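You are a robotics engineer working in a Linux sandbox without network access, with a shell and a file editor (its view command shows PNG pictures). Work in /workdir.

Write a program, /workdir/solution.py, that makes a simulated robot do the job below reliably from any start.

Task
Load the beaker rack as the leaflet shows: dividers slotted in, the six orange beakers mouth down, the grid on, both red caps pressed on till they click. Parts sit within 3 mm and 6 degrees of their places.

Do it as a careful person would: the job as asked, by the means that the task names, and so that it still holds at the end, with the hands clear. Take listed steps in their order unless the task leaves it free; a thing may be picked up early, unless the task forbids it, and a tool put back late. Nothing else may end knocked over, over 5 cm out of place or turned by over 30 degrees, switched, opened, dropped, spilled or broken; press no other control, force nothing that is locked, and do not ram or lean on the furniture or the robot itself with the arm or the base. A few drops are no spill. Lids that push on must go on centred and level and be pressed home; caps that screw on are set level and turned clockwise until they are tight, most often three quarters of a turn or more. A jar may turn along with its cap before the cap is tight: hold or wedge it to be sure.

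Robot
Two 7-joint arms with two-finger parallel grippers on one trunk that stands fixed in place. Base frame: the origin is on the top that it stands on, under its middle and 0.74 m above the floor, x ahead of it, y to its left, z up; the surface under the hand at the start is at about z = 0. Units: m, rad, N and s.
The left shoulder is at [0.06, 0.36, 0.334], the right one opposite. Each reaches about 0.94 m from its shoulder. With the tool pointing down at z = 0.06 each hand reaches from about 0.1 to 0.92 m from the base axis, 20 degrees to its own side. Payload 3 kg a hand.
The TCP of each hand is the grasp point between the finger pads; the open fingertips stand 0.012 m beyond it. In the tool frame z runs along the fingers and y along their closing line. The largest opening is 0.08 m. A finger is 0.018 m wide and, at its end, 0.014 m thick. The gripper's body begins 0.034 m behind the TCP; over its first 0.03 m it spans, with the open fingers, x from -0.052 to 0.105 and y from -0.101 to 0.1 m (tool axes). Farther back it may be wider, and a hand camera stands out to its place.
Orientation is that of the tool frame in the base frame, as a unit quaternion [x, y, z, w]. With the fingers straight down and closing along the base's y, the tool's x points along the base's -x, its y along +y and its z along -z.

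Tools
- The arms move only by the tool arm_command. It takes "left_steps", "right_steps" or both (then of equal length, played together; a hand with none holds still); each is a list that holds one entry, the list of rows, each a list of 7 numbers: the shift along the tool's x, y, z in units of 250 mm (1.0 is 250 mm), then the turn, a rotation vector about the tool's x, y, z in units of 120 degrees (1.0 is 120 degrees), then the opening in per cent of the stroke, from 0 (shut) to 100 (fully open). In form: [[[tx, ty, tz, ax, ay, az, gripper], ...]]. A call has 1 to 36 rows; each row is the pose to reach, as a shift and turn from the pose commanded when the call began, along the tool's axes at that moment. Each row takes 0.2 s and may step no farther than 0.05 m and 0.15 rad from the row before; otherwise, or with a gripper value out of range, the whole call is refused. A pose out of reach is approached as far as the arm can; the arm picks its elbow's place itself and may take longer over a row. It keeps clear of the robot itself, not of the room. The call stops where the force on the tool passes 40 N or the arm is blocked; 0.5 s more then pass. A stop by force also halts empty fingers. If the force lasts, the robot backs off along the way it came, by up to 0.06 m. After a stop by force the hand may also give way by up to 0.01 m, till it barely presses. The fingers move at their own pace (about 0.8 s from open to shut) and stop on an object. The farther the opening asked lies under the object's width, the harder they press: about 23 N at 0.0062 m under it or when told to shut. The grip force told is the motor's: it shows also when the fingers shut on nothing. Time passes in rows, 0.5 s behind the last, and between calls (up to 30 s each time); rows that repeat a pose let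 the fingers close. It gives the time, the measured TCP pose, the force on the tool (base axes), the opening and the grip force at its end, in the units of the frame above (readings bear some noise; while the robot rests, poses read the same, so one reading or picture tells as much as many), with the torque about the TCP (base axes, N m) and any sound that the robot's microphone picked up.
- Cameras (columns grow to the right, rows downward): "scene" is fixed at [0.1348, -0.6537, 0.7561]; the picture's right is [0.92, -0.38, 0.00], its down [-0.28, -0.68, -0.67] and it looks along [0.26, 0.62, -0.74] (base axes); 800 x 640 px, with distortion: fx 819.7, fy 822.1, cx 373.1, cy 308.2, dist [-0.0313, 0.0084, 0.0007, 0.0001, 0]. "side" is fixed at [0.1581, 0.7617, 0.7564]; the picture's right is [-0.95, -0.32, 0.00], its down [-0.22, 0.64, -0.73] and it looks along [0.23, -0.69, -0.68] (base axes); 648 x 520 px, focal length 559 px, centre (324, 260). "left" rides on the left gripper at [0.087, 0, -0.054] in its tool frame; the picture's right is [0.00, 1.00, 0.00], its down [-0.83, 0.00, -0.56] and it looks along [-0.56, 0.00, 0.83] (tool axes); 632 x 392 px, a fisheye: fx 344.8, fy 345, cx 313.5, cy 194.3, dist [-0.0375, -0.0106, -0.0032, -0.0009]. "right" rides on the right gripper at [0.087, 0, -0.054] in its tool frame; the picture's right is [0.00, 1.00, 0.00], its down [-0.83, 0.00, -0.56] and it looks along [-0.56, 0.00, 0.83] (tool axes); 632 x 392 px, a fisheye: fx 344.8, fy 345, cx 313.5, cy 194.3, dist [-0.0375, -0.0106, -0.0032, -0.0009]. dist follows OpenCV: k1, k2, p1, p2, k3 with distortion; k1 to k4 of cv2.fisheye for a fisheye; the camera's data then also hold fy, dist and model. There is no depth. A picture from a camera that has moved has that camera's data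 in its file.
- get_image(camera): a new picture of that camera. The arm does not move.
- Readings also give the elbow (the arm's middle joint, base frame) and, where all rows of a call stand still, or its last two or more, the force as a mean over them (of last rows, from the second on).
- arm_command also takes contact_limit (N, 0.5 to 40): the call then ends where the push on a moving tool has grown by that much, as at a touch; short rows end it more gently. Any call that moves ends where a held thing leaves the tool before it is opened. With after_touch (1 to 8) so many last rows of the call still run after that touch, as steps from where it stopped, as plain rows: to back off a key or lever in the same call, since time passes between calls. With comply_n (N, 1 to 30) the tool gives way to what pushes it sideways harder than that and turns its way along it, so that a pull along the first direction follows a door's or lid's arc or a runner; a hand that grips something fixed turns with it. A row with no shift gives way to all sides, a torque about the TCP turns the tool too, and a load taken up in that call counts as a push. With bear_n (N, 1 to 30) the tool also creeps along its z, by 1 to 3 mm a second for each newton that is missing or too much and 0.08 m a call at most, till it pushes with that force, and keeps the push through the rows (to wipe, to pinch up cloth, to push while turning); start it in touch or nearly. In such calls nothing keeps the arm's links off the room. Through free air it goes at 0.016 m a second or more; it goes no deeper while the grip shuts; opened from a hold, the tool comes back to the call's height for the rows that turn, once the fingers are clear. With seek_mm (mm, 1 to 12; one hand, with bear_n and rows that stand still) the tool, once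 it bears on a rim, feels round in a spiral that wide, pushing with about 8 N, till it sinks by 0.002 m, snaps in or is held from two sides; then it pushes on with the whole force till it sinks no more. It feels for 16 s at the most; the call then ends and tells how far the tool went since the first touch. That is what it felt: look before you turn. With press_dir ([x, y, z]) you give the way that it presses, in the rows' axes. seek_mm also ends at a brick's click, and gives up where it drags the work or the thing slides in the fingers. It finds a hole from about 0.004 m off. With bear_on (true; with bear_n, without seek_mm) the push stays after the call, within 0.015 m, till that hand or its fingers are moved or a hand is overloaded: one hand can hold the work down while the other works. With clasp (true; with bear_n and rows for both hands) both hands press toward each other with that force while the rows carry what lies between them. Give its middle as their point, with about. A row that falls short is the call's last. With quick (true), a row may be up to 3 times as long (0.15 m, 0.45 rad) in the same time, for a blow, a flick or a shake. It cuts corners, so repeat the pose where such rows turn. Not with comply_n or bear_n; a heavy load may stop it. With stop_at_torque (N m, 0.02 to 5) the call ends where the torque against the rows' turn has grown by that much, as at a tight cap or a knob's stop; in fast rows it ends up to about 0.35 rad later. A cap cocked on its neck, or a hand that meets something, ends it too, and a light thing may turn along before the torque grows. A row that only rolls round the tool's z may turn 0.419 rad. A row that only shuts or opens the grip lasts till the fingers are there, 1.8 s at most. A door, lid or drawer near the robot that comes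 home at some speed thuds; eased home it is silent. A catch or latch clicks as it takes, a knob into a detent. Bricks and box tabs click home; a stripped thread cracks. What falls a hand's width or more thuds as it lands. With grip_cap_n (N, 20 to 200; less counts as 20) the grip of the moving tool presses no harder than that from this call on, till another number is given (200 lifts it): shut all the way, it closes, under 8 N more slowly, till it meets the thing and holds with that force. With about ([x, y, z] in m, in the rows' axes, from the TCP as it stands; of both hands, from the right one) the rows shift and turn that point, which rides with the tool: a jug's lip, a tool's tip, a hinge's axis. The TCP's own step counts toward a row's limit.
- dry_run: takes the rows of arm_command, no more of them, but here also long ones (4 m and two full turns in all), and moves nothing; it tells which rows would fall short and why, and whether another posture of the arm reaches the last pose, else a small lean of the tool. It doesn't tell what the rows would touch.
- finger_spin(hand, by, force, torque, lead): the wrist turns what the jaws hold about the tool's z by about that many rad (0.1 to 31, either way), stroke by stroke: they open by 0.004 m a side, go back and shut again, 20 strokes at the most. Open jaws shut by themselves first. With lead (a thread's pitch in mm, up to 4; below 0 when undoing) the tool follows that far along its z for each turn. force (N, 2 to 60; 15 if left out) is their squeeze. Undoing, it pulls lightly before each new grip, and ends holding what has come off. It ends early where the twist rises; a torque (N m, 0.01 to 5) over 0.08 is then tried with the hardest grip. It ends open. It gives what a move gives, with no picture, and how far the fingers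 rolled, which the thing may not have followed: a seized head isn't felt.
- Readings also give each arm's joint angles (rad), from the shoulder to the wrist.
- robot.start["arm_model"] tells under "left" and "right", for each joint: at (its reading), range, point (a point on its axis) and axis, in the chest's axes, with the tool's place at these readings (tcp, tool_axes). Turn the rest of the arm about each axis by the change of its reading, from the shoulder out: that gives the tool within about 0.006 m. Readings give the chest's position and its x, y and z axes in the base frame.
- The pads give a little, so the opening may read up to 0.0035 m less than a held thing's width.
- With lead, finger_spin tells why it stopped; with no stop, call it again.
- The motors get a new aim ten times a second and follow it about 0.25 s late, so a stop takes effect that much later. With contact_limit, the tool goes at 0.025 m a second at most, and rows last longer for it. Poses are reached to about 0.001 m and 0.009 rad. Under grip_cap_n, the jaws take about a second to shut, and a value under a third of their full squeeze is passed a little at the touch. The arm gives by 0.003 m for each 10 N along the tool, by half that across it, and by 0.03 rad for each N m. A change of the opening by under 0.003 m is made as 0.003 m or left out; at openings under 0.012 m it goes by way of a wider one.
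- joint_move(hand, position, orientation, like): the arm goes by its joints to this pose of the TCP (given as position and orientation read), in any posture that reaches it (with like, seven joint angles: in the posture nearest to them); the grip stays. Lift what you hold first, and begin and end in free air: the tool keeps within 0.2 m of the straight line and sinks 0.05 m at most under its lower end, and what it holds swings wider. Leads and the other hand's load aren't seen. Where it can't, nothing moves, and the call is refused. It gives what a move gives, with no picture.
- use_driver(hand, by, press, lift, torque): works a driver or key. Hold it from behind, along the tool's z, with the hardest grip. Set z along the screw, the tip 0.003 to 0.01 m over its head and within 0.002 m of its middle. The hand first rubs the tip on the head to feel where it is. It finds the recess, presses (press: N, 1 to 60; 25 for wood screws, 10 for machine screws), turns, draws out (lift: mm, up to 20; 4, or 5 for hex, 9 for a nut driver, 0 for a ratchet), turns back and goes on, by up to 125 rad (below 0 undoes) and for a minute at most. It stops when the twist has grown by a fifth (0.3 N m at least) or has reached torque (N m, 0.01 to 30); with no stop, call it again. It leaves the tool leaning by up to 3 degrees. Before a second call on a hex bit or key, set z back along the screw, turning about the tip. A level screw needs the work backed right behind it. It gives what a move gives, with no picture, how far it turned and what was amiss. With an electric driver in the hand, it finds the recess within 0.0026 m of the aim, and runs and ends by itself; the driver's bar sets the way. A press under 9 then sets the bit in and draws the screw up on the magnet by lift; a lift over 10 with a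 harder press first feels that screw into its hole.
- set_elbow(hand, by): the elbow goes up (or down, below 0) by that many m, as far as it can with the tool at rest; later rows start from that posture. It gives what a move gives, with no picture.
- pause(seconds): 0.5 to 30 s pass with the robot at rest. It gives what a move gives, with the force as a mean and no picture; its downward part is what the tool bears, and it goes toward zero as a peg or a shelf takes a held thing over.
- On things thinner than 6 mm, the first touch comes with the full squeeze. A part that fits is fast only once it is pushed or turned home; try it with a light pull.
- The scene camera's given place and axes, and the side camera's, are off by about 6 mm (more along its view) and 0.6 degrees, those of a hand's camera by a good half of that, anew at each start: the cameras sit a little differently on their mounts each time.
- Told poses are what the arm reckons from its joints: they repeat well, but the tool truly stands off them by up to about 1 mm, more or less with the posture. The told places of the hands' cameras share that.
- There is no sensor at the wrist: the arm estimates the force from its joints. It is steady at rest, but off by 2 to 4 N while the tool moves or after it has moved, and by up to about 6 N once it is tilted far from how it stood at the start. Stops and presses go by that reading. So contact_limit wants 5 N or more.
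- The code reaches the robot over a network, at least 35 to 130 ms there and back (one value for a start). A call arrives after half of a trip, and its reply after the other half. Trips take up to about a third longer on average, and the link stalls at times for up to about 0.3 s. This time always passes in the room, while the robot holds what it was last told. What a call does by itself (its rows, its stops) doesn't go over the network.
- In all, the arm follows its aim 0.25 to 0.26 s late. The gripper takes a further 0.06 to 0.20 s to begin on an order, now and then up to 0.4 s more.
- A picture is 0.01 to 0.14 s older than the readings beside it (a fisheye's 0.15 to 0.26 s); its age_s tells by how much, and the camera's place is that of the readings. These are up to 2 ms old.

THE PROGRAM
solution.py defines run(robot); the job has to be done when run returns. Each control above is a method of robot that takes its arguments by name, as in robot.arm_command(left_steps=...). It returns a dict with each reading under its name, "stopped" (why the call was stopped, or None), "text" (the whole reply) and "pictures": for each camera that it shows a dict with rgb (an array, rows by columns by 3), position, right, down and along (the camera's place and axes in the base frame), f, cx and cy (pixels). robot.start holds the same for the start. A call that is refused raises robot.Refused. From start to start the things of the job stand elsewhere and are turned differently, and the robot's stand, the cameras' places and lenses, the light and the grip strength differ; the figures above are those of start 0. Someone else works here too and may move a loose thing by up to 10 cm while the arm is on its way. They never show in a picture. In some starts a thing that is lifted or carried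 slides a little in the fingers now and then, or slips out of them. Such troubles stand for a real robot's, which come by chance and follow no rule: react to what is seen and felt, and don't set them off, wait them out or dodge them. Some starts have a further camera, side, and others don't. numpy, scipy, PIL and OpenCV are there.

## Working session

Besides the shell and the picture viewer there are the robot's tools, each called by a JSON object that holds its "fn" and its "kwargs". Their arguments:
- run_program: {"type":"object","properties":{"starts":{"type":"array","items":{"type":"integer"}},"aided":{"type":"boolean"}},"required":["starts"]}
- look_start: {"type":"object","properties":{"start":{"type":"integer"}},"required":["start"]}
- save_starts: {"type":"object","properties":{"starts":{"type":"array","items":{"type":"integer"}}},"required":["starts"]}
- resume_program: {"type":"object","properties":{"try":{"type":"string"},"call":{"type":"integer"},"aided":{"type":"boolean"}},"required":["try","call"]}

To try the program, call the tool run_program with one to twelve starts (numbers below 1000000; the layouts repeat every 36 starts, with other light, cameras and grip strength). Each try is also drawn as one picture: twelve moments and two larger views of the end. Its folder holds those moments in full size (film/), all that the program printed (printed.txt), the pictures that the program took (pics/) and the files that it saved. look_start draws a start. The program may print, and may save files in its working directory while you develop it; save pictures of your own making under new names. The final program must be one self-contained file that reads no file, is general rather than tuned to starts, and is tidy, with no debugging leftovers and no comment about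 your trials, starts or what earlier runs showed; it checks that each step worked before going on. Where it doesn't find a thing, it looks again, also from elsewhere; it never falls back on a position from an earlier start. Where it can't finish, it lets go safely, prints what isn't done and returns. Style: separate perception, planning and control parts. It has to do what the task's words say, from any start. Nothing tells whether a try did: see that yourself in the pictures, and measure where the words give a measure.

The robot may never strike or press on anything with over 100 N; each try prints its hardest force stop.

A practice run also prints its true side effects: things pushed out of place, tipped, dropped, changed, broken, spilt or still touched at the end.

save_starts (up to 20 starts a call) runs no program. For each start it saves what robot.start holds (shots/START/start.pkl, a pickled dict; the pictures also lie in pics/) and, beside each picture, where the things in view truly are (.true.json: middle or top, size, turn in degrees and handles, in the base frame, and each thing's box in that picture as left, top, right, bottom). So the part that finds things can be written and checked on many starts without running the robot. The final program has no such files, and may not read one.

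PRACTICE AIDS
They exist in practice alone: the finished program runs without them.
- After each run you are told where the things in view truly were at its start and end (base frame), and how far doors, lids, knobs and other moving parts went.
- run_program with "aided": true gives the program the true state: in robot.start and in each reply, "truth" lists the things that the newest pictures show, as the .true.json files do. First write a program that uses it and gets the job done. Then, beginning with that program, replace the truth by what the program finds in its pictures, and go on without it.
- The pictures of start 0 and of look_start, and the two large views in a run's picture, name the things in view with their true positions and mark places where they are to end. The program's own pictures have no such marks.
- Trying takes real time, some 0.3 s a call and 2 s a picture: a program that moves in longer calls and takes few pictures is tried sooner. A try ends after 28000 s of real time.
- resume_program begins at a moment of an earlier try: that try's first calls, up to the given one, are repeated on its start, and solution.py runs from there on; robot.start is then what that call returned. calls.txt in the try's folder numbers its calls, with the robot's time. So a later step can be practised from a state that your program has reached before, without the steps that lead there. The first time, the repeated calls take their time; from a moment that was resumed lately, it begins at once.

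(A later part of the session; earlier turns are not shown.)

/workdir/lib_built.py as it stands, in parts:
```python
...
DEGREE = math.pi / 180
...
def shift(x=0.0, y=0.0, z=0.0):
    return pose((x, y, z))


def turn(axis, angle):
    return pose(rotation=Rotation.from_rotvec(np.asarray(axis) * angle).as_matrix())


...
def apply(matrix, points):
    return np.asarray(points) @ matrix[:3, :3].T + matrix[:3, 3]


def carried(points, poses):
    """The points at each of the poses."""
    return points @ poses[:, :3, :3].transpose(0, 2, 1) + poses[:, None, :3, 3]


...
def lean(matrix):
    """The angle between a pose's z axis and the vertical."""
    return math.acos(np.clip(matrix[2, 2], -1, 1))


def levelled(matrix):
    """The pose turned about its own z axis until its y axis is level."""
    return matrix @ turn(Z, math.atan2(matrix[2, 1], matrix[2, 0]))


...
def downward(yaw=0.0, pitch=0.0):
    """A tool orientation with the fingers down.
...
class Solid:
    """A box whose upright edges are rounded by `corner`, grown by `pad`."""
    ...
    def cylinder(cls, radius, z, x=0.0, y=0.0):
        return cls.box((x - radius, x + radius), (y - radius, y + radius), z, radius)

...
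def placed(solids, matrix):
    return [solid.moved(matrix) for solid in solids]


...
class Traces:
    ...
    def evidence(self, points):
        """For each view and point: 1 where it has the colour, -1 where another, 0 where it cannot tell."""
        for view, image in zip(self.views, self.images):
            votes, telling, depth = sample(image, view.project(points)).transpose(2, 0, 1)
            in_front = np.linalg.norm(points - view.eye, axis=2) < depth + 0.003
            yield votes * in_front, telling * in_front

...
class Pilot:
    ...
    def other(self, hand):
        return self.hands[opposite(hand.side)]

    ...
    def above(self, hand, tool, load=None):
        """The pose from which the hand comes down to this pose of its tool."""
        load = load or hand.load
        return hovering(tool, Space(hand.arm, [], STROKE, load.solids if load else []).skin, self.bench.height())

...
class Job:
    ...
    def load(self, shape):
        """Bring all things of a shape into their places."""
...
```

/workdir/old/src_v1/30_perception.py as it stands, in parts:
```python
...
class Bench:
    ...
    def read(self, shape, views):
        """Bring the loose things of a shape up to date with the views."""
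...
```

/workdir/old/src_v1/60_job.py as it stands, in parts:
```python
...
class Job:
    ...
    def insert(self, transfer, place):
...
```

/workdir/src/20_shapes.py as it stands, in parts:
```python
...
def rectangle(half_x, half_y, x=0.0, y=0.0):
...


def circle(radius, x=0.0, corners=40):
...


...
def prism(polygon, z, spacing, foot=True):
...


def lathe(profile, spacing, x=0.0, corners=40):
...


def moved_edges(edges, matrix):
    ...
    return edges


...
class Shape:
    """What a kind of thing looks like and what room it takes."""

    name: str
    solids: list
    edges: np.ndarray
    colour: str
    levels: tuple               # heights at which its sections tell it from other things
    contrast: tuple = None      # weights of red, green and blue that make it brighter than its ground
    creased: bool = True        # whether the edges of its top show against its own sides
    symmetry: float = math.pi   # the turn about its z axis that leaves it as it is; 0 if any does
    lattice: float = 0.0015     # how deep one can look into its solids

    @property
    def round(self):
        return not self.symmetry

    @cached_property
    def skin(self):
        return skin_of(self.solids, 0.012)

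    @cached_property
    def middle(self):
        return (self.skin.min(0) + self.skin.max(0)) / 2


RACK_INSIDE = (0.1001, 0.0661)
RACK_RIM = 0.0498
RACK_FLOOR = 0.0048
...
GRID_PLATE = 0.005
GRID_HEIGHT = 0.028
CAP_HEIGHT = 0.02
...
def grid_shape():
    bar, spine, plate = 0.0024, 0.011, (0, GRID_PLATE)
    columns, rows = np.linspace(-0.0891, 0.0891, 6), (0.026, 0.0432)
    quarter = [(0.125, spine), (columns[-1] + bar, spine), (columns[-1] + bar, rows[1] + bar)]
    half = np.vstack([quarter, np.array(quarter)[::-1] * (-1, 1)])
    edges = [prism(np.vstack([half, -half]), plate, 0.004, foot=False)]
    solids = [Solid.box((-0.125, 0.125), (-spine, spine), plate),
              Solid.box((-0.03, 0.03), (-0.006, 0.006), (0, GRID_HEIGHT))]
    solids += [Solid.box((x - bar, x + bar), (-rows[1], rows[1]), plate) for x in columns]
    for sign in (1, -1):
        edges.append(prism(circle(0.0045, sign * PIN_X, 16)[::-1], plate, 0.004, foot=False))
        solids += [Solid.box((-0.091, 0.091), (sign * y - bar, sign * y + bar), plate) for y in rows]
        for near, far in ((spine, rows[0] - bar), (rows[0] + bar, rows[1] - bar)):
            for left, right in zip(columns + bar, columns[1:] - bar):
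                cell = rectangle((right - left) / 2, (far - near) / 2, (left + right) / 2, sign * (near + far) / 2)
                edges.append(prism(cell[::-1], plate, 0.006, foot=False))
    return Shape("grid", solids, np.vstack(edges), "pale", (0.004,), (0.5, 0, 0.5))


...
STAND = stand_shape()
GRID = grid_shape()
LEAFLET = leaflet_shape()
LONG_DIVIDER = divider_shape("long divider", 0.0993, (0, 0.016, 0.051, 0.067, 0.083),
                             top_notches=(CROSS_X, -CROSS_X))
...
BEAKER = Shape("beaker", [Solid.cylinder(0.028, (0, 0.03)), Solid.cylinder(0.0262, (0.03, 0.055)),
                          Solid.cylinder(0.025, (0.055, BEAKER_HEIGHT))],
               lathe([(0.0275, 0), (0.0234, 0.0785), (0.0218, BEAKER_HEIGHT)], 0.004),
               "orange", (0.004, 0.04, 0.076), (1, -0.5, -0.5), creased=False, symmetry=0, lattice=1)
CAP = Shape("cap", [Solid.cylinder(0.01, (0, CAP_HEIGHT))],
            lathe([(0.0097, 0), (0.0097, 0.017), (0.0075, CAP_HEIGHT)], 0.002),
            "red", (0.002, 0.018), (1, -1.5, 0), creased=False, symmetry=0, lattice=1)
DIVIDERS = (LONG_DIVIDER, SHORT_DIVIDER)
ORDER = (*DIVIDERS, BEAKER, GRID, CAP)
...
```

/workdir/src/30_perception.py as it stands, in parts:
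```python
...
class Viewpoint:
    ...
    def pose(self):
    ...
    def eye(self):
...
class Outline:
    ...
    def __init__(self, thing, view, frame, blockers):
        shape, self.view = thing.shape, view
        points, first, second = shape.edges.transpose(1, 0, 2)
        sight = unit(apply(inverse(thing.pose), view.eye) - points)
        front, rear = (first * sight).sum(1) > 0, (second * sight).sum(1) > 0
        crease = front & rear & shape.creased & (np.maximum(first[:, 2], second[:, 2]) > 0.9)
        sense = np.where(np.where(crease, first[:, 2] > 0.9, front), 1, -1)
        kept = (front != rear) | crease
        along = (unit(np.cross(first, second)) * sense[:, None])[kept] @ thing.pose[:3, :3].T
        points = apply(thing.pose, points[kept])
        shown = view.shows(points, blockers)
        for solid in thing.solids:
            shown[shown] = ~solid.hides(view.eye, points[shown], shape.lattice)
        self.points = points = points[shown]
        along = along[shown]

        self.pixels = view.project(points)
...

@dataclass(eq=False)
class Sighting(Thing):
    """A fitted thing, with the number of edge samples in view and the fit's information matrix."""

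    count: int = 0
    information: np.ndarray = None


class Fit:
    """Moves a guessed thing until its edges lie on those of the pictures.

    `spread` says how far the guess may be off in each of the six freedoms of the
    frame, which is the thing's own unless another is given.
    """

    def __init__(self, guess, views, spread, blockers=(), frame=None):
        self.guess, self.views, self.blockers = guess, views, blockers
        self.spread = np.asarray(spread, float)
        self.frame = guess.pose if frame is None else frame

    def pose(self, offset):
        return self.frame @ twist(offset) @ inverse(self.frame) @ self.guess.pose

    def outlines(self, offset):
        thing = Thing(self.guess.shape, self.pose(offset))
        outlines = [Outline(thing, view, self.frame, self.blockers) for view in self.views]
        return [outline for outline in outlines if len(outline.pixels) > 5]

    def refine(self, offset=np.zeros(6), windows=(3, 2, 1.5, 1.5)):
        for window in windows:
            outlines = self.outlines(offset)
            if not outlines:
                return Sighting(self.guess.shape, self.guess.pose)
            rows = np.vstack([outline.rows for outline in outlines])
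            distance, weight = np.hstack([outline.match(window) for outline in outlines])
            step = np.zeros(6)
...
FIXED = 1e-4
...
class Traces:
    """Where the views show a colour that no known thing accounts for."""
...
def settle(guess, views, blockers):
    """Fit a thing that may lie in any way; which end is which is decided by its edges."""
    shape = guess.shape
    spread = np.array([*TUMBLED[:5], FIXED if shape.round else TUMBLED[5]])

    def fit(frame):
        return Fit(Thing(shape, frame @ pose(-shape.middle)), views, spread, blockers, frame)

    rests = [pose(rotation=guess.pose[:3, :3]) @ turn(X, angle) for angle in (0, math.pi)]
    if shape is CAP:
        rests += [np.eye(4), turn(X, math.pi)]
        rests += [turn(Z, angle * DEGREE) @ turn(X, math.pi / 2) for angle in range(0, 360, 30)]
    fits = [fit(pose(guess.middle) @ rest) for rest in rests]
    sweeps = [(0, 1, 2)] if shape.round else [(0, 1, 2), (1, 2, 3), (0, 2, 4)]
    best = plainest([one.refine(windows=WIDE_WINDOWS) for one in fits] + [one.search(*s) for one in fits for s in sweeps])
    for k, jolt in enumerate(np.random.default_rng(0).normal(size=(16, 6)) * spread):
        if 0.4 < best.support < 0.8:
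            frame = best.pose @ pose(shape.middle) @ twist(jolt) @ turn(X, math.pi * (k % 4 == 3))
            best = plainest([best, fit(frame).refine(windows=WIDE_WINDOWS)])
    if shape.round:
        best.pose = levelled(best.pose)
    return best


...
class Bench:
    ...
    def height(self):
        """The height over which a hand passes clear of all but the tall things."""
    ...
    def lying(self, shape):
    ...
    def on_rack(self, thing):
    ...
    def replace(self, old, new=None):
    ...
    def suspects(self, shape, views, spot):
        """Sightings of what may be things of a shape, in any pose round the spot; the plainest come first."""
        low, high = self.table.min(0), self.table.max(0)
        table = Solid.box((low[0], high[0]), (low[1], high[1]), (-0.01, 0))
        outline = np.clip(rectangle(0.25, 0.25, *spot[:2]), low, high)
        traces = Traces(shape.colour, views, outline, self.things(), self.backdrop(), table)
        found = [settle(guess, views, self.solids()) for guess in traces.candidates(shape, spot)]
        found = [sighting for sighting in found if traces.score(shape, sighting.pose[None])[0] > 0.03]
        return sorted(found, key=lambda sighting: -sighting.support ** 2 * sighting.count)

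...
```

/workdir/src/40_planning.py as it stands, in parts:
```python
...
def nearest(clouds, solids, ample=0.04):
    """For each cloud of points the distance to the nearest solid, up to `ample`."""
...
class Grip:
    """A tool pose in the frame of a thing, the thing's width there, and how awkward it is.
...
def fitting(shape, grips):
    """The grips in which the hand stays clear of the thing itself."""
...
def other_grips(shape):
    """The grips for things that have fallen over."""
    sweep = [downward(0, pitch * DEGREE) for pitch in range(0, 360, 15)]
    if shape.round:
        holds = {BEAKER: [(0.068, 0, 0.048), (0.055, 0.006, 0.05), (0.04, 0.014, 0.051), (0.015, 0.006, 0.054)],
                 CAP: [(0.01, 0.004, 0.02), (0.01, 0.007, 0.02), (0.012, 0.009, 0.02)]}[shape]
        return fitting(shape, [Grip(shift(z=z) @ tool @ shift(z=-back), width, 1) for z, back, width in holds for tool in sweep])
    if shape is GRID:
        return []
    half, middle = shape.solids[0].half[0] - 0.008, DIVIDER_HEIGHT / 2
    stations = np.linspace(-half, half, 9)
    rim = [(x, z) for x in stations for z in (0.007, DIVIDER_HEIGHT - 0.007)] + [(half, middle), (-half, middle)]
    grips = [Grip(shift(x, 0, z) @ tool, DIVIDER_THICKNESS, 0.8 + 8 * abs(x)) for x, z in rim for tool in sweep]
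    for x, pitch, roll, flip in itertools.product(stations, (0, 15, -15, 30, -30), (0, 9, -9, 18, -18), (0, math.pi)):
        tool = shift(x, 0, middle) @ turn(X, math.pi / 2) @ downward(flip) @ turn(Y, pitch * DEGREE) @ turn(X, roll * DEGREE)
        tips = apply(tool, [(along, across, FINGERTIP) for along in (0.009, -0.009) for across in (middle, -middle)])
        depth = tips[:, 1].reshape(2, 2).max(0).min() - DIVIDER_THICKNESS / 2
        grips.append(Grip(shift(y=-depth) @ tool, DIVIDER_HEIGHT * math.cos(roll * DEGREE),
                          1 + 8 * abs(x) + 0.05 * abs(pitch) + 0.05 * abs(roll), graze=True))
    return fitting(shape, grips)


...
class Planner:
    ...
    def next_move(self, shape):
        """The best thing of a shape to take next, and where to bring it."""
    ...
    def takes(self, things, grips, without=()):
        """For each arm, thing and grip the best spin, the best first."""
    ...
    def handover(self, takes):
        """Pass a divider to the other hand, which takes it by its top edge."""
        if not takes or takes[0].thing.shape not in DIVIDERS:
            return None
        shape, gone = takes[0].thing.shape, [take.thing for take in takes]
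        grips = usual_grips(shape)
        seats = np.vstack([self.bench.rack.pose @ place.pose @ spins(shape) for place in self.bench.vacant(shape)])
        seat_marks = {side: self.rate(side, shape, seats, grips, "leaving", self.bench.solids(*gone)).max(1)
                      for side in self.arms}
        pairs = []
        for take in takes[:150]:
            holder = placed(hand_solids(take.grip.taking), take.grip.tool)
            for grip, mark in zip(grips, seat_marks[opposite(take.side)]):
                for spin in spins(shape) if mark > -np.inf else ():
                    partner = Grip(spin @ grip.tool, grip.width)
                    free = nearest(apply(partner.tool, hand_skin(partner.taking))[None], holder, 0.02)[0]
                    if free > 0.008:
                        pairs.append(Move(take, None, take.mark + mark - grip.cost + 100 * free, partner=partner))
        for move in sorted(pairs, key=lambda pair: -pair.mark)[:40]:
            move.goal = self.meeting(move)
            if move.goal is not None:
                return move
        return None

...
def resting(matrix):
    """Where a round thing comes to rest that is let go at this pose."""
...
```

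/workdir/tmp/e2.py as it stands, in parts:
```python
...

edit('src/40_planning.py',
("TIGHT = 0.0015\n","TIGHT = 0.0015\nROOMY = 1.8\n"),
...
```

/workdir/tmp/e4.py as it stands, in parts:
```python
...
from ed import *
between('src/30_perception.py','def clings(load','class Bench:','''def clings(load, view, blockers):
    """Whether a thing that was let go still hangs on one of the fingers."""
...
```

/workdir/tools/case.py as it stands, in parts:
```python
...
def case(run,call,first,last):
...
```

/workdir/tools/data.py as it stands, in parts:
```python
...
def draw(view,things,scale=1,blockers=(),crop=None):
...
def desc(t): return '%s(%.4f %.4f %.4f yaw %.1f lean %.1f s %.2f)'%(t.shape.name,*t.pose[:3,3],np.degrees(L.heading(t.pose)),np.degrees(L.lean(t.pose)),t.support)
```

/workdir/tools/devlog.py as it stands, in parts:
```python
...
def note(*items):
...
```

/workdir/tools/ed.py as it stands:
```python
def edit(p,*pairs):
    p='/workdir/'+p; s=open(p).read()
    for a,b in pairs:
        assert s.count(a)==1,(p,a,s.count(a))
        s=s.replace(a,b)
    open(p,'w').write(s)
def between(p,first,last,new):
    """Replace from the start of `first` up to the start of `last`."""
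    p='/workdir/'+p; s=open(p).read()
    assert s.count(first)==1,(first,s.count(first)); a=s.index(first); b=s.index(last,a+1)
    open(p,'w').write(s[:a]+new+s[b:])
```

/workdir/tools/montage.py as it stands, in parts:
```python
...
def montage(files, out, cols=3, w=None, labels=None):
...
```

View /workdir/tmp/a.png

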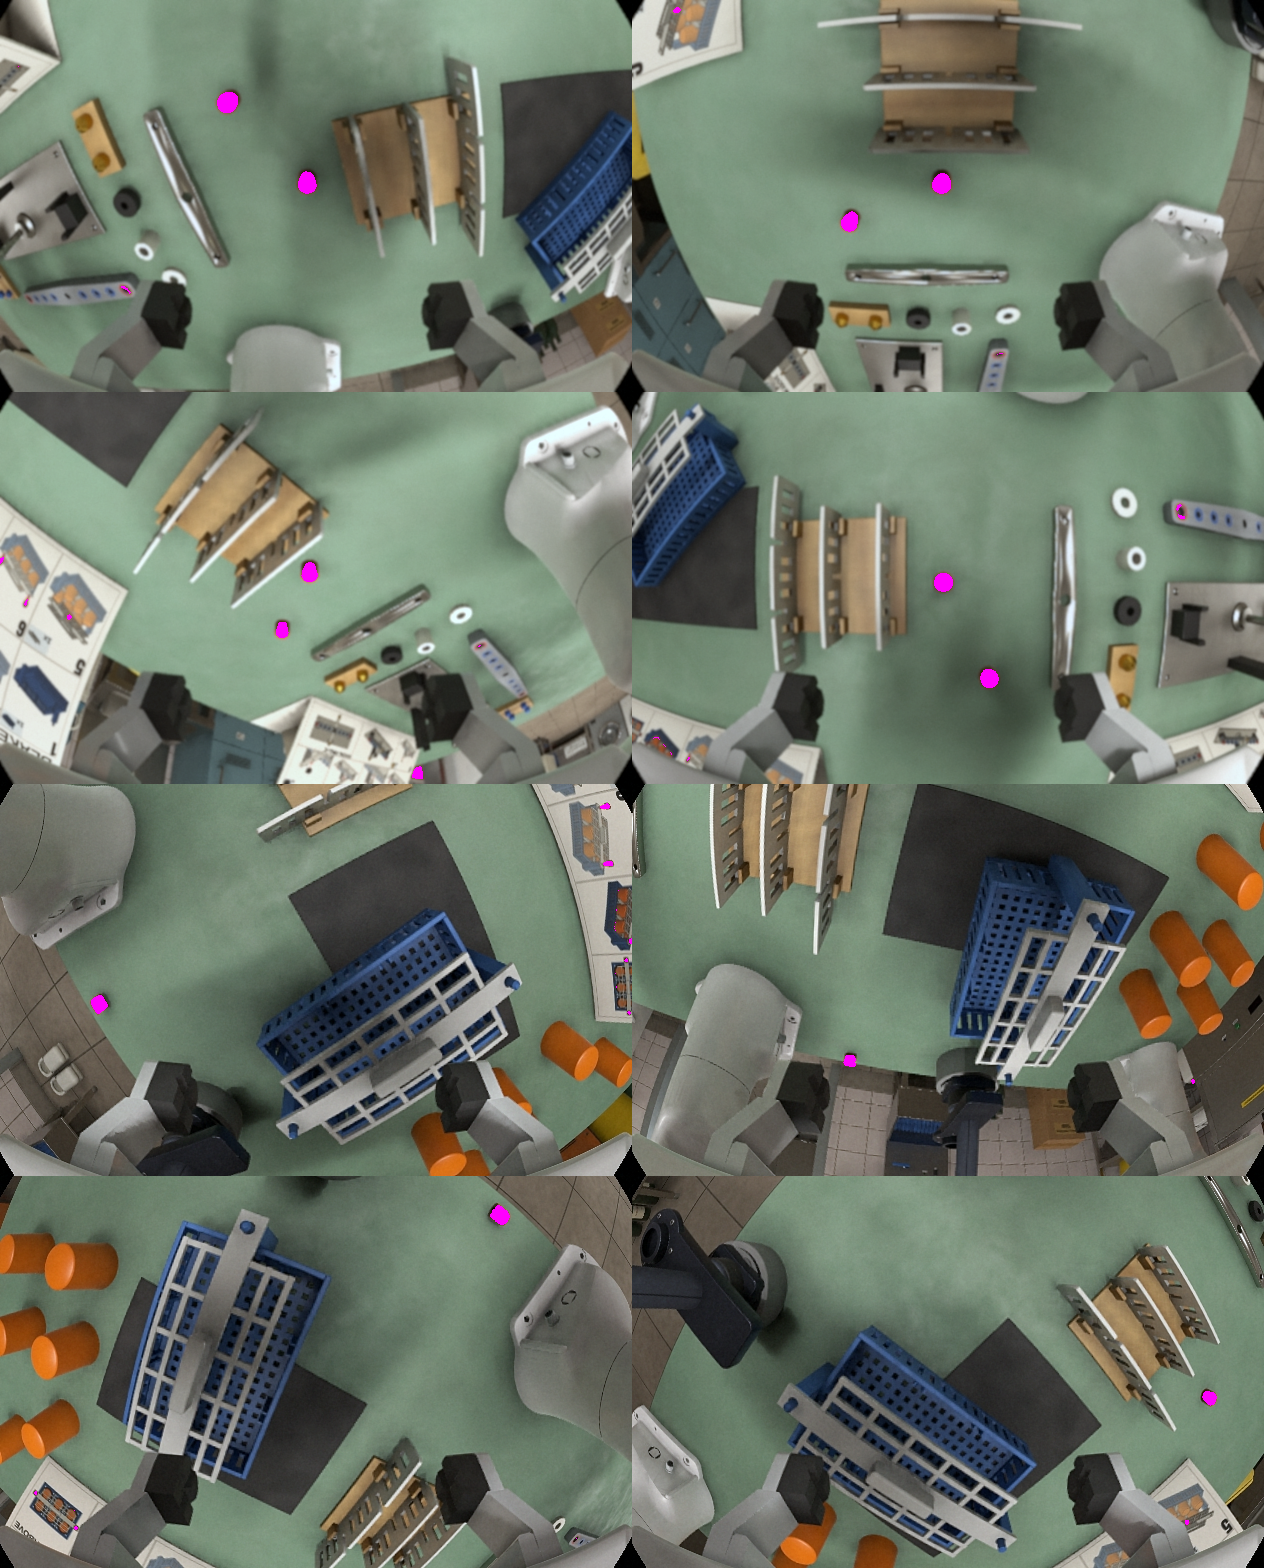

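```bash
cd /workdir && export PYTHONPATH=$PYTHONPATH:/workdir OMP_NUM_THREADS=1 OPENBLAS_NUM_THREADS=1; mkdir -p old/src_029 && cp src/* old/src_029/; cat > tmp/e.py <<'E'
import sys; sys.path.insert(0,'tools')
from ed import *
edit('src/20_shapes.py',
('''    lattice: float = 0.0015     # how deep one can look into its solids
''','''    lattice: float = 0.0015     # how deep one can look into its solids
    sheet: bool = False         # whether only the edges of the face toward the eye count
    mark: "Thing" = None        # what tells which way up it is, where its outline does not
    waist: float = 0.0          # the height about which it looks the same turned over
'''),
('''RACK_INSIDE = (0.1001, 0.0661)
''','''@dataclass(eq=False)
class Thing:
    """A shape at a pose; `support` is the share of its edges that a picture showed there."""

    shape: Shape
    pose: np.ndarray
    support: float = 0.0

    @property
    def solids(self):
        return placed(self.shape.solids, self.pose)

    @property
    def skin(self):
        return apply(self.pose, self.shape.skin)

    @property
    def middle(self):
        return apply(self.pose, self.shape.middle)

    def distance(self, points):
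        return np.min([solid.distance(points) for solid in self.solids], axis=0)

    def overlaps(self, other):
        """Whether the two take up the same room, so that they cannot both be there."""
        return np.mean(other.distance(self.skin) < 0.003) > 0.4


def overturn(height):
    """The half turn about the x axis at that height."""
    return shift(z=2 * height) @ turn(X, math.pi)


RACK_INSIDE = (0.1001, 0.0661)
'''),
('''    return Shape("grid", solids, np.vstack(edges), "pale", (0.004,), (0.5, 0, 0.5))
''','''    edges.append(moved_edges(np.vstack(edges), overturn(GRID_PLATE / 2)))
    rim = prism(rectangle(0.03, 0.006), (0, GRID_HEIGHT), 0.003, foot=False)
    handle = Shape("handle", [], rim, "pale", (), sheet=True)
    return Shape("grid", solids, np.vstack(edges), "pale", (0.004,), (0.5, 0, 0.5),
                 sheet=True, mark=Thing(handle, np.eye(4)), waist=GRID_PLATE / 2)


def cap_shape():
    rim = prism(circle(0.004, corners=24), (-0.001, 0), 0.002, foot=False)
    hole = Shape("hole", [], rim, "red", (), (-0.4, 0, 0), sheet=True)
    return Shape("cap", [Solid.cylinder(0.01, (0, CAP_HEIGHT))],
                 lathe([(0.0097, 0), (0.0097, 0.017), (0.0075, CAP_HEIGHT)], 0.002),
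                 "red", (0.002, 0.018), (1, -1.5, 0), creased=False, symmetry=0, lattice=1,
                 mark=Thing(hole, overturn(0)), waist=CAP_HEIGHT / 2)
'''),
('''CAP = Shape("cap", [Solid.cylinder(0.01, (0, CAP_HEIGHT))],
            lathe([(0.0097, 0), (0.0097, 0.017), (0.0075, CAP_HEIGHT)], 0.002),
            "red", (0.002, 0.018), (1, -1.5, 0), creased=False, symmetry=0, lattice=1)
''',''),
("GRID = grid_shape()\n","GRID = grid_shape()\nCAP = cap_shape()\n"))
s=open('src/20_shapes.py').read(); k=s.rindex('\n\n@dataclass(eq=False)\nclass Thing:'); open('src/20_shapes.py','w').write(s[:k].rstrip('\n')+'\n')
edit('src/30_perception.py',
("        kept = (front != rear) | crease\n","        kept = front if shape.sheet else (front != rear) | crease\n"),
('''    if shape.round:
        best.pose = levelled(best.pose)
    return best
''','''    if shape.mark:
        over = Thing(shape, best.pose @ overturn(shape.waist))
        if marked(over, views, blockers) > marked(best, views, blockers):
            best = fit(over.pose @ pose(shape.middle)).refine()
    if shape.round:
        best.pose = levelled(best.pose)
    best.pose[2, 3] += max(0, -0.001 - best.skin[:, 2].min())
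    return best


def marked(thing, views, blockers):
    """How much of a thing's mark the views show where it should be, less how much they do not."""
    mark = Thing(thing.shape.mark.shape, thing.pose @ thing.shape.mark.pose)
    seen = Fit(mark, views, [0.0005] * 3 + [FIXED] * 3, blockers + thing.solids).refine(windows=(2, 1.5))
    note("  mark", seen.count, seen.support)  #DEV
    return seen.count * (seen.support - 0.45)
'''),
("        low, high = self.table.min(0), self.table.max(0)\n","        low, high = self.table.min(0) - 0.03, self.table.max(0) + 0.03\n"))
E
python3 tmp/e.py; tools/build.sh; cat > tmp/t7.py <<'E'
import sys,time; sys.path.insert(0,'/workdir/tools')
from case import *
_m=L.marked
def marked(thing,views,blockers):
    mark = L.Thing(thing.shape.mark.shape, thing.pose @ thing.shape.mark.pose)
    seen = L.Fit(mark, views, [0.0005] * 3 + [L.FIXED] * 3, blockers + thing.solids).refine(windows=(2, 1.5))
    print('      mark lean %.0f'%np.degrees(L.lean(thing.pose)),seen.count,round(seen.support,2)); return _m(thing,views,blockers)
L.marked=marked
for run,c,a,b,spot,shape in (('029_start10',162,163,178,(.3414,.2365,.03),L.CAP),('029_start17',183,184,198,(.2136,.0964,.03),L.CAP),
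   ('029_start15',161,162,177,(.22,.2,.03),L.CAP),('029_start15',161,178,190,(.22,.2,.03),L.CAP),('029_start19',248,249,264,(.55,.25,.03),L.CAP),('029_start19',248,265,274,(.55,.25,.03),L.CAP),('029_start8',166,185,197,(.2,.21,.03),L.CAP),
   ('029_start2',77,78,93,(.25,-.07,.03),L.GRID),('029_start2',77,94,103,(.25,-.07,.03),L.GRID),('029_start10',77,93,102,(.35,-.14,.03),L.GRID),('029_start15',76,92,101,(.35,.04,.03),L.GRID),('029_start8',74,91,100,(.47,.0,.03),L.GRID)):
    bench,P,V,d=case(run,c,a,b); print(run,a)
    _c=L.Traces.candidates; L.Traces.candidates=lambda self,shape,spot:_c(self,shape,spot,1)
    for s in bench.suspects(shape,V,np.array(spot)): print('  ',data.desc(s),s.count)
    L.Traces.candidates=_c
E
python3 tmp/t7.py
```

```text
029_start10 163
      mark lean 4 0 0.0
      mark lean 176 96 0.0
   cap(0.3410 0.2383 -0.0003 yaw 109.5 lean 4.0 s 0.93) 228
029_start17 184
      mark lean 96 0 0.0
      mark lean 84 24 0.5
029_start15 162
      mark lean 85 48 0.21
      mark lean 95 0 0.0
   cap(0.2257 0.2436 0.0107 yaw 46.5 lean 95.1 s 0.98) 211
029_start15 178
      mark lean 91 48 0.23
      mark lean 89 24 0.83
   cap(0.2241 0.2439 0.0090 yaw 50.0 lean 89.1 s 1.00) 180
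029_start19 249
      mark lean 178 96 0.0
      mark lean 2 0 0.0
   cap(0.5697 0.2604 0.0026 yaw 154.6 lean 2.4 s 0.97) 228
029_start19 265
      mark lean 0 0 0.0
      mark lean 180 72 0.0
   cap(0.5701 0.2600 0.0025 yaw -38.6 lean 0.6 s 0.98) 168
029_start8 185
      mark lean 2 0 0.0
      mark lean 178 72 0.0
   cap(0.2000 0.2140 -0.0006 yaw 118.4 lean 2.3 s 1.00) 176
029_start2 78
      mark lean 19 192 0.33
      mark lean 161 0 0.0
   grid(0.2234 -0.0945 0.0469 yaw -43.3 lean 161.2 s 0.99) 1907
029_start2 94
      mark lean 19 144 0.38
      mark lean 161 0 0.0
   grid(0.2235 -0.0943 0.0470 yaw -43.3 lean 161.2 s 0.94) 1448
029_start10 93
      mark lean 162 0 0.0
      mark lean 18 68 0.97
   grid(0.3740 -0.1355 0.0402 yaw -147.8 lean 18.3 s 0.98) 1392
029_start15 92
      mark lean 17 130 0.58
      mark lean 163 0 0.0
   grid(0.4109 0.0791 0.0272 yaw -18.7 lean 17.2 s 0.99) 1435
029_start8 91
      mark lean 180 0 0.0
      mark lean 0 92 0.75
   grid(0.4797 -0.0057 0.0006 yaw -92.7 lean 0.1 s 1.00) 1394
```

```bash
cd /workdir && export PYTHONPATH=$PYTHONPATH:/workdir OMP_NUM_THREADS=1 OPENBLAS_NUM_THREADS=1; cat > tmp/t8.py <<'E'
import sys,time; sys.path.insert(0,'/workdir/tools')
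from case import *
from montage import montage
ims=[]
for run,c,a,b,spot,shape in (('029_start15',76,92,101,(.35,.04,.03),L.GRID),('029_start2',77,94,103,(.25,-.07,.03),L.GRID),('029_start10',162,163,178,(.3414,.2365,.03),L.CAP)):
    bench,P,V,d=case(run,c,a,b)
    _c=L.Traces.candidates; L.Traces.candidates=lambda self,shape,spot:_c(self,shape,spot,1)
    s=bench.suspects(shape,V,np.array(spot))[0]
    L.Traces.candidates=_c
    p=s.pose if L.lean(s.pose)<1.5 else s.pose@L.overturn(shape.waist)
    if shape is L.CAP: p=p@L.overturn(shape.waist)
    for v in V[:3]: ims.append(data.draw(v,[L.Thing(shape.mark.shape,p@shape.mark.pose)],3,crop=(500,330)))
montage(ims,'tmp/a.png',3,500)
bench,P,V,d=case('029_start17',183,184,198); print(bench.table.min(0),bench.table.max(0))
_s=L.Traces.score
def score(self,shape,poses):
    r=_s(self,shape,poses)
    if len(poses)==1: print(data.desc(L.Thing(shape,poses[0])),r,[ (v.mean().round(2),t.mean().round(2)) for v,t in self.evidence(L.carried(shape.skin,poses))])
    return r
L.Traces.score=score
bench.suspects(L.CAP,V,np.array((.2136,.0964,.03)))
E
python3 tmp/t8.py
```

```text
[ 0.  -0.4] [0.8 0.9]
cap(-0.0294 0.1774 0.0093 yaw -92.6 lean 83.9 s 0.00) [-0.2] [(np.float32(-0.45), np.float32(0.77)), (np.float32(-0.6), np.float32(0.61)), (np.float32(-0.37), np.float32(0.79)), (np.float32(0.0), np.float32(0.0))]
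```

View /workdir/tmp/a.png

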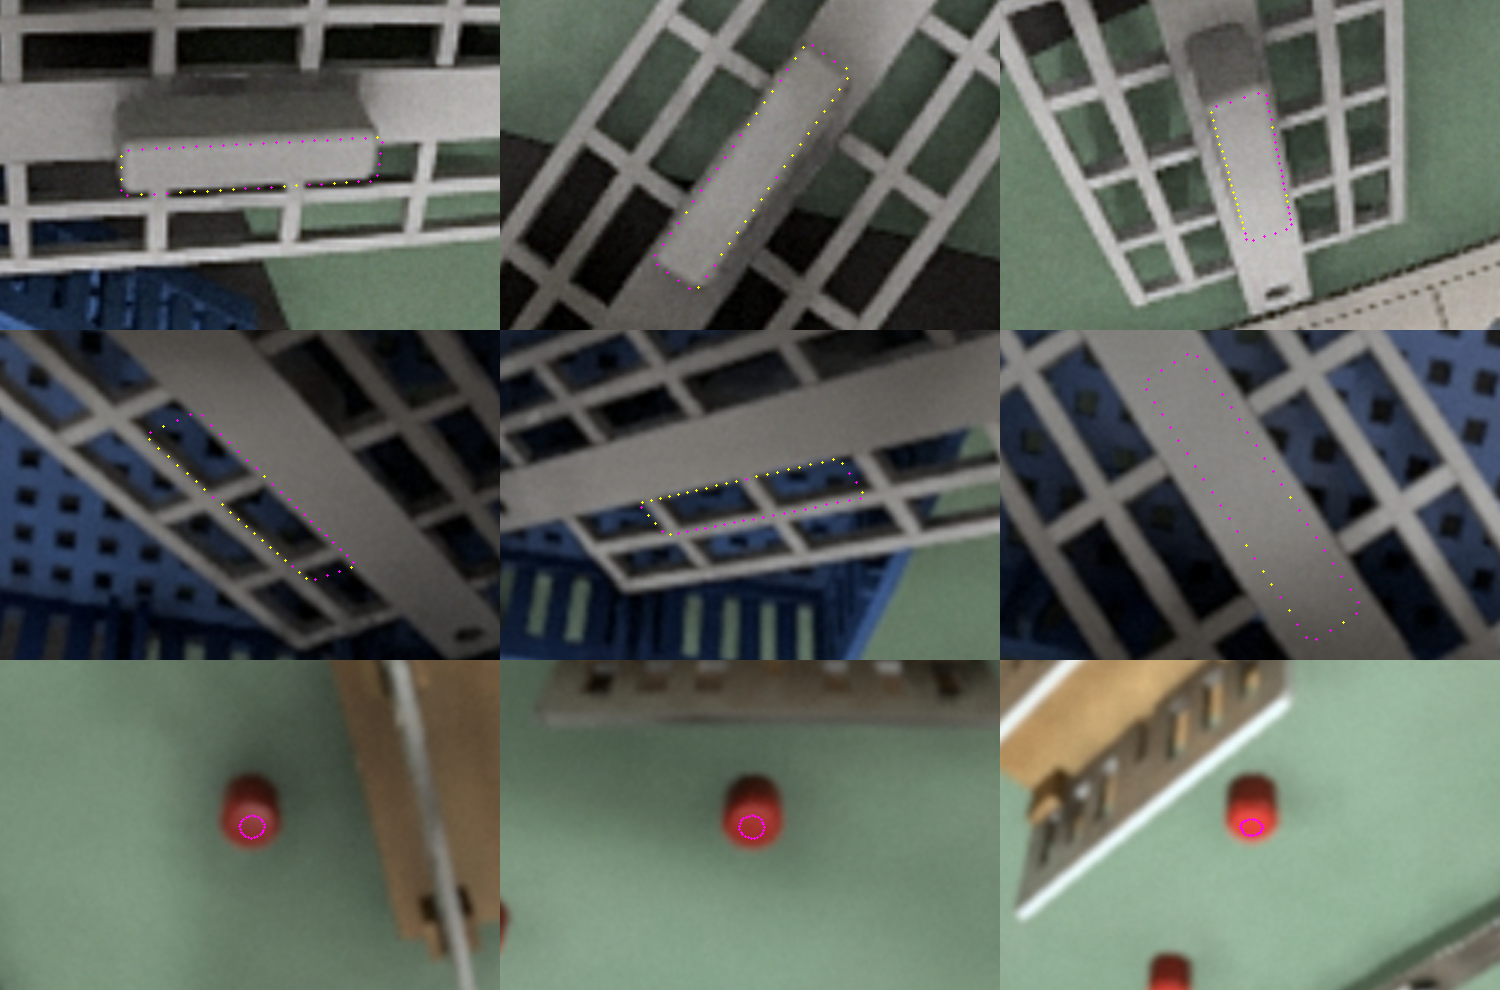

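```bash
cd /workdir && export PYTHONPATH=$PYTHONPATH:/workdir OMP_NUM_THREADS=1 OPENBLAS_NUM_THREADS=1; cat > tmp/e.py <<'E'
import sys; sys.path.insert(0,'tools')
from ed import *
edit('src/20_shapes.py',
("rim = prism(rectangle(0.03, 0.006), (0, GRID_HEIGHT), 0.003, foot=False)","rim = prism(rectangle(0.029, 0.0052), (0, GRID_HEIGHT), 0.003, foot=False)"),
('Shape("handle", [], rim, "pale", (), sheet=True)','Shape("handle", [], rim, "pale", (), (0.5, 0, 0.5), sheet=True)'))
edit('src/30_perception.py',("self.table.min(0) - 0.03, self.table.max(0) + 0.03","self.table.min(0) - 0.08, self.table.max(0) + 0.08"),
("seen.count * (seen.support - 0.45)","seen.count * (seen.support - 0.4)"))
between('src/40_planning.py','''    sweep = [downward(0, pitch * DEGREE) for pitch in range(0, 360, 15)]''','''    half, middle = shape.solids[0].half[0] - 0.008''','''    sweep = [downward(0, pitch * DEGREE) for pitch in range(0, 360, 15)]
    if shape is BEAKER:
        holds = [(0.068, 0, 0.048), (0.055, 0.006, 0.05), (0.04, 0.014, 0.051), (0.015, 0.006, 0.054)]
        return fitting(shape, [Grip(shift(z=z) @ tool @ shift(z=-back), width, 1) for z, back, width in holds for tool in sweep])
    if shape is CAP:
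        sweep += [turn(X, math.pi / 2) @ downward()]
        return fitting(shape, [Grip(pose(shape.middle) @ tool @ shift(z=-back), CAP_HEIGHT, 1 + 100 * back)
                               for back in (0.005, 0.008, 0.0105) for tool in sweep])
    if shape is GRID:
        stem = [(shift(x, 0, GRID_PLATE / 2) @ tool, 0.022) for x in (0.108, 0.116) for tool in sweep]
        rim = [(shift(x, y, GRID_PLATE / 2) @ turn(X, math.pi / 2) @ tool, GRID_PLATE)
               for x, y in ((0.118, 0), *itertools.product((0, 0.0535, -0.0535), (0.04,))) for tool in sweep]
        return fitting(shape, [Grip(tool @ shift(z=-back), width, 1) for tool, width in stem + rim for back in (0, 0.005)])
''')
edit('src/40_planning.py',
('''        """Pass a divider to the other hand, which takes it by its top edge."""
        if not takes or takes[0].thing.shape not in DIVIDERS:
''','''        """Pass a divider or the grid to the other hand, which takes it from above."""
        if not takes:
'''))
E
python3 tmp/e.py; tools/build.sh; python3 tmp/t7.py 2>&1 | grep -A4 -E "start17|start2 |start15 92|start8 91"; cat > tools/fallen.py <<'E'
"""fallen.py KIND N: the planner's answer for random fallen poses on recorded benches."""
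import sys,time; sys.path.insert(0,'/workdir/tools')
from case import *
kind,N=sys.argv[1],int(sys.argv[2]); rng=np.random.default_rng(int(sys.argv[3]) if len(sys.argv)>3 else 0)
shape={s.name[0]:s for s in L.ORDER}[kind]; runs=[r.split('/')[-1] for r in sorted(glob.glob('/workdir/runs/026_*'))]
def bench_for(run):
    S=pickle.load(open(f'/workdir/runs/{run}/states.pkl','rb')); want=[k for k,p in enumerate(L.PLACES) if p.shape is shape]
    n=rng.choice(want); c=[k for k,s in S.items() if len(s['seated'])==n and s['loads']]
    return state.load(run,c[0]) if c else None
RESTS={'c':{'lying':L.turn(L.X,np.pi/2),'over':L.turn(L.X,np.pi),'up':np.eye(4)},'b':{'lying':L.turn(L.X,np.radians(93)),'over':L.turn(L.X,np.pi),'up':np.eye(4)},
 'g':{'over':L.turn(L.X,np.pi),'tilt':L.turn(L.X,np.radians(150)),'up':np.eye(4)},'l':{'flat':L.turn(L.X,np.pi/2)},'s':{'flat':L.turn(L.X,np.pi/2)}}[kind]
res={}
i=0
while i<N:
    run=rng.choice(runs); r=bench_for(run)
    if not r: continue
    bench,arms,P,d=r; P.shunned=[]; ld=list(d['loads'].values())[0]; src=ld['source'][:3,3]
    for t in bench.lying(shape): pass
    name=rng.choice(list(RESTS))
    for _ in range(200):
        c=src+(bench.rack.middle-src)*rng.random()**2+rng.normal(size=3)*0.06
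        p=L.turn(L.Z,rng.random()*6.28)@RESTS[name]@L.pose(-shape.middle); p[:2,3]+=c[:2]; p[2,3]-=L.apply(p,shape.skin)[:,2].min()
        t=L.Thing(shape,p)
        if L.nearest(t.skin[None],bench.solids())[0]>0.0005 and not bench.on_rack(t): break
    else: continue
    i+=1; room=L.nearest(t.skin[None],bench.solids(),0.1)[0]
    others=bench.lying(shape); bench.loose.append(t); _l=bench.lying; keep=[t]; bench.lying=lambda s:keep
    t0=time.time(); steps=[]
    for _ in range(4):
        m=P.next_move(shape); steps.append(m and ('place' if m.place else 'partner' if m.partner else 'relay'))
        if not m or m.place or m.partner: break
        new=L.Thing(shape,L.resting(m.goal)); bench.replace(keep[0],new); keep[0]=new
    ok=steps[-1] in('place','partner'); res.setdefault(name,[]).append(ok)
    if not ok or 'V' in __import__('os').environ: print(run,name,data.desc(t),'room %.0f'%(room*1e3),steps,'%.0fs'%(time.time()-t0),flush=True)
print({k:f'{sum(v)}/{len(v)}' for k,v in res.items()})
E
(python3 tools/fallen.py c 60 > tmp/fc.txt 2>&1 &  python3 tools/fallen.py g 40 > tmp/fg.txt 2>&1; wait); cat tmp/fc.txt tmp/fg.txt
```

```text
029_start17 184
      mark lean 96 0 0.0
      mark lean 84 24 0.5
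   cap(-0.0294 0.1775 0.0093 yaw -92.6 lean 84.0 s 0.98) 180
029_start15 162
--
029_start2 78
      mark lean 19 176 0.22
      mark lean 161 0 0.0
   grid(0.2234 -0.0945 0.0469 yaw -43.3 lean 161.2 s 0.99) 1907
029_start2 94
      mark lean 19 132 0.05
      mark lean 161 0 0.0
   grid(0.2235 -0.0943 0.0470 yaw -43.3 lean 161.2 s 0.94) 1448
029_start10 93
--
029_start15 92
      mark lean 17 132 0.51
      mark lean 163 0 0.0
   grid(0.4109 0.0791 0.0272 yaw -18.7 lean 17.2 s 0.99) 1435
029_start8 91
      mark lean 180 0 0.0
      mark lean 0 63 0.19
   grid(0.4797 -0.0057 0.0270 yaw 87.3 lean 179.9 s 0.97) 1452
026_start5 over cap(0.4553 0.2229 0.0200 yaw 38.3 lean 180.0 s 0.00) room 50 [None] 2s
026_start4 over cap(0.2269 0.0417 0.0200 yaw -5.2 lean 180.0 s 0.00) room 2 [None] 1s
026_start4 over cap(0.2990 -0.0050 0.0200 yaw 61.8 lean 180.0 s 0.00) room 50 [None] 2s
026_start27 lying cap(0.3048 -0.1121 0.0100 yaw -26.4 lean 90.0 s 0.00) room 37 [None] 1s
026_start27 over cap(0.3537 0.3773 0.0200 yaw 161.4 lean 180.0 s 0.00) room 68 [None] 1s
026_start32 over cap(0.3354 -0.0619 0.0200 yaw 154.3 lean 180.0 s 0.00) room 11 [None] 1s
026_start30 over cap(0.5064 0.3133 0.0200 yaw -86.9 lean 180.0 s 0.00) room 88 [None] 1s
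026_start30 over cap(0.2836 0.1097 0.0200 yaw 18.8 lean 180.0 s 0.00) room 35 [None] 1s
026_start27 over cap(0.2825 0.1147 0.0200 yaw -164.5 lean 180.0 s 0.00) room 20 [None] 1s
026_start27 lying cap(0.2708 0.1655 0.0100 yaw -80.9 lean 90.0 s 0.00) room 3 [None] 0s
026_start32 over cap(0.2922 0.1183 0.0200 yaw -114.3 lean 180.0 s 0.00) room 10 [None] 1s
026_start16 over cap(0.2417 0.0523 0.0200 yaw 104.1 lean 180.0 s 0.00) room 24 [None] 2s
026_start5 lying cap(0.2622 0.1951 0.0100 yaw -4.3 lean 90.0 s 0.00) room 4 [None] 0s
026_start32 lying cap(0.0087 -0.1994 0.0100 yaw -124.3 lean 90.0 s 0.00) room 52 [None] 0s
026_start34 over cap(0.5034 0.0588 0.0200 yaw -39.2 lean 180.0 s 0.00) room 50 [None] 1s
026_start27 lying cap(0.3587 0.0662 0.0100 yaw -156.9 lean 90.0 s 0.00) room 32 [None] 1s
026_start5 over cap(0.2743 0.3107 0.0200 yaw 26.7 lean 180.0 s 0.00) room 2 [None] 1s
026_start5 up cap(0.1993 0.1515 0.0000 yaw -152.3 lean 0.0 s 0.00) room 21 [None] 2s
026_start32 over cap(0.4827 0.0167 0.0200 yaw -109.7 lean 180.0 s 0.00) room 79 [None] 1s
026_start27 lying cap(0.4991 0.0752 0.0100 yaw 92.9 lean 90.0 s 0.00) room 39 ['relay', 'relay', 'relay', 'relay'] 8s
026_start5 over cap(0.1931 -0.0363 0.0200 yaw -111.0 lean 180.0 s 0.00) room 1 [None] 1s
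026_start5 over cap(0.1767 0.2519 0.0200 yaw 40.3 lean 180.0 s 0.00) room 69 [None] 1s
026_start32 over cap(0.4337 0.0482 0.0200 yaw -175.6 lean 180.0 s 0.00) room 29 [None] 1s
026_start27 lying cap(0.3623 0.3150 0.0100 yaw -139.0 lean 90.0 s 0.00) room 9 ['relay', 'relay', 'relay', 'relay'] 8s
026_start16 over cap(0.2141 -0.0341 0.0200 yaw 82.9 lean 180.0 s 0.00) room 65 [None] 2s
026_start32 over cap(0.4016 0.1146 0.0200 yaw 110.4 lean 180.0 s 0.00) room 7 [None] 1s
026_start16 over cap(0.2643 -0.0401 0.0200 yaw 106.3 lean 180.0 s 0.00) room 50 [None] 2s
026_start27 over cap(0.4897 0.2329 0.0200 yaw 79.5 lean 180.0 s 0.00) room 85 [None] 2s
026_start30 over cap(0.4322 0.4265 0.0200 yaw -25.5 lean 180.0 s 0.00) room 100 [None] 1s
026_start5 over cap(0.4166 0.2743 0.0200 yaw -154.3 lean 180.0 s 0.00) room 12 [None] 2s
{np.str_('over'): '0/22', np.str_('up'): '18/19', np.str_('lying'): '12/19'}
026_start4 over grid(0.4477 -0.0305 0.0280 yaw -142.0 lean 180.0 s 0.00) room 12 [None] 2s
026_start32 tilt grid(0.3855 -0.3040 0.0272 yaw -98.7 lean 150.0 s 0.00) room 23 [None] 0s
026_start27 over grid(0.3737 -0.1177 0.0280 yaw 99.1 lean 180.0 s 0.00) room 9 [None] 3s
026_start32 tilt grid(0.4168 -0.3227 0.0272 yaw -4.1 lean 150.0 s 0.00) room 3 [None] 0s
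026_start30 tilt grid(0.1945 -0.0275 0.0272 yaw 91.0 lean 150.0 s 0.00) room 1 [None] 0s
026_start4 tilt grid(0.4654 -0.0853 0.0272 yaw -100.0 lean 150.0 s 0.00) room 50 [None] 0s
026_start4 tilt grid(0.4026 -0.1395 0.0272 yaw 51.6 lean 150.0 s 0.00) room 3 [None] 0s
026_start16 over grid(0.4400 -0.0616 0.0280 yaw -140.5 lean 180.0 s 0.00) room 11 [None] 2s
026_start34 over grid(0.4198 -0.1572 0.0280 yaw 70.3 lean 180.0 s 0.00) room 7 [None] 2s
026_start16 tilt grid(0.4391 -0.2585 0.0272 yaw 9.9 lean 150.0 s 0.00) room 1 [None] 0s
026_start5 over grid(0.4885 0.0345 0.0280 yaw -78.9 lean 180.0 s 0.00) room 5 [None] 0s
026_start30 tilt grid(0.4605 -0.1056 0.0272 yaw 94.2 lean 150.0 s 0.00) room 33 [None] 0s
026_start27 over grid(0.4488 0.0311 0.0280 yaw -53.4 lean 180.0 s 0.00) room 26 [None] 2s
{np.str_('tilt'): '5/12', np.str_('up'): '16/16', np.str_('over'): '6/12'}
```

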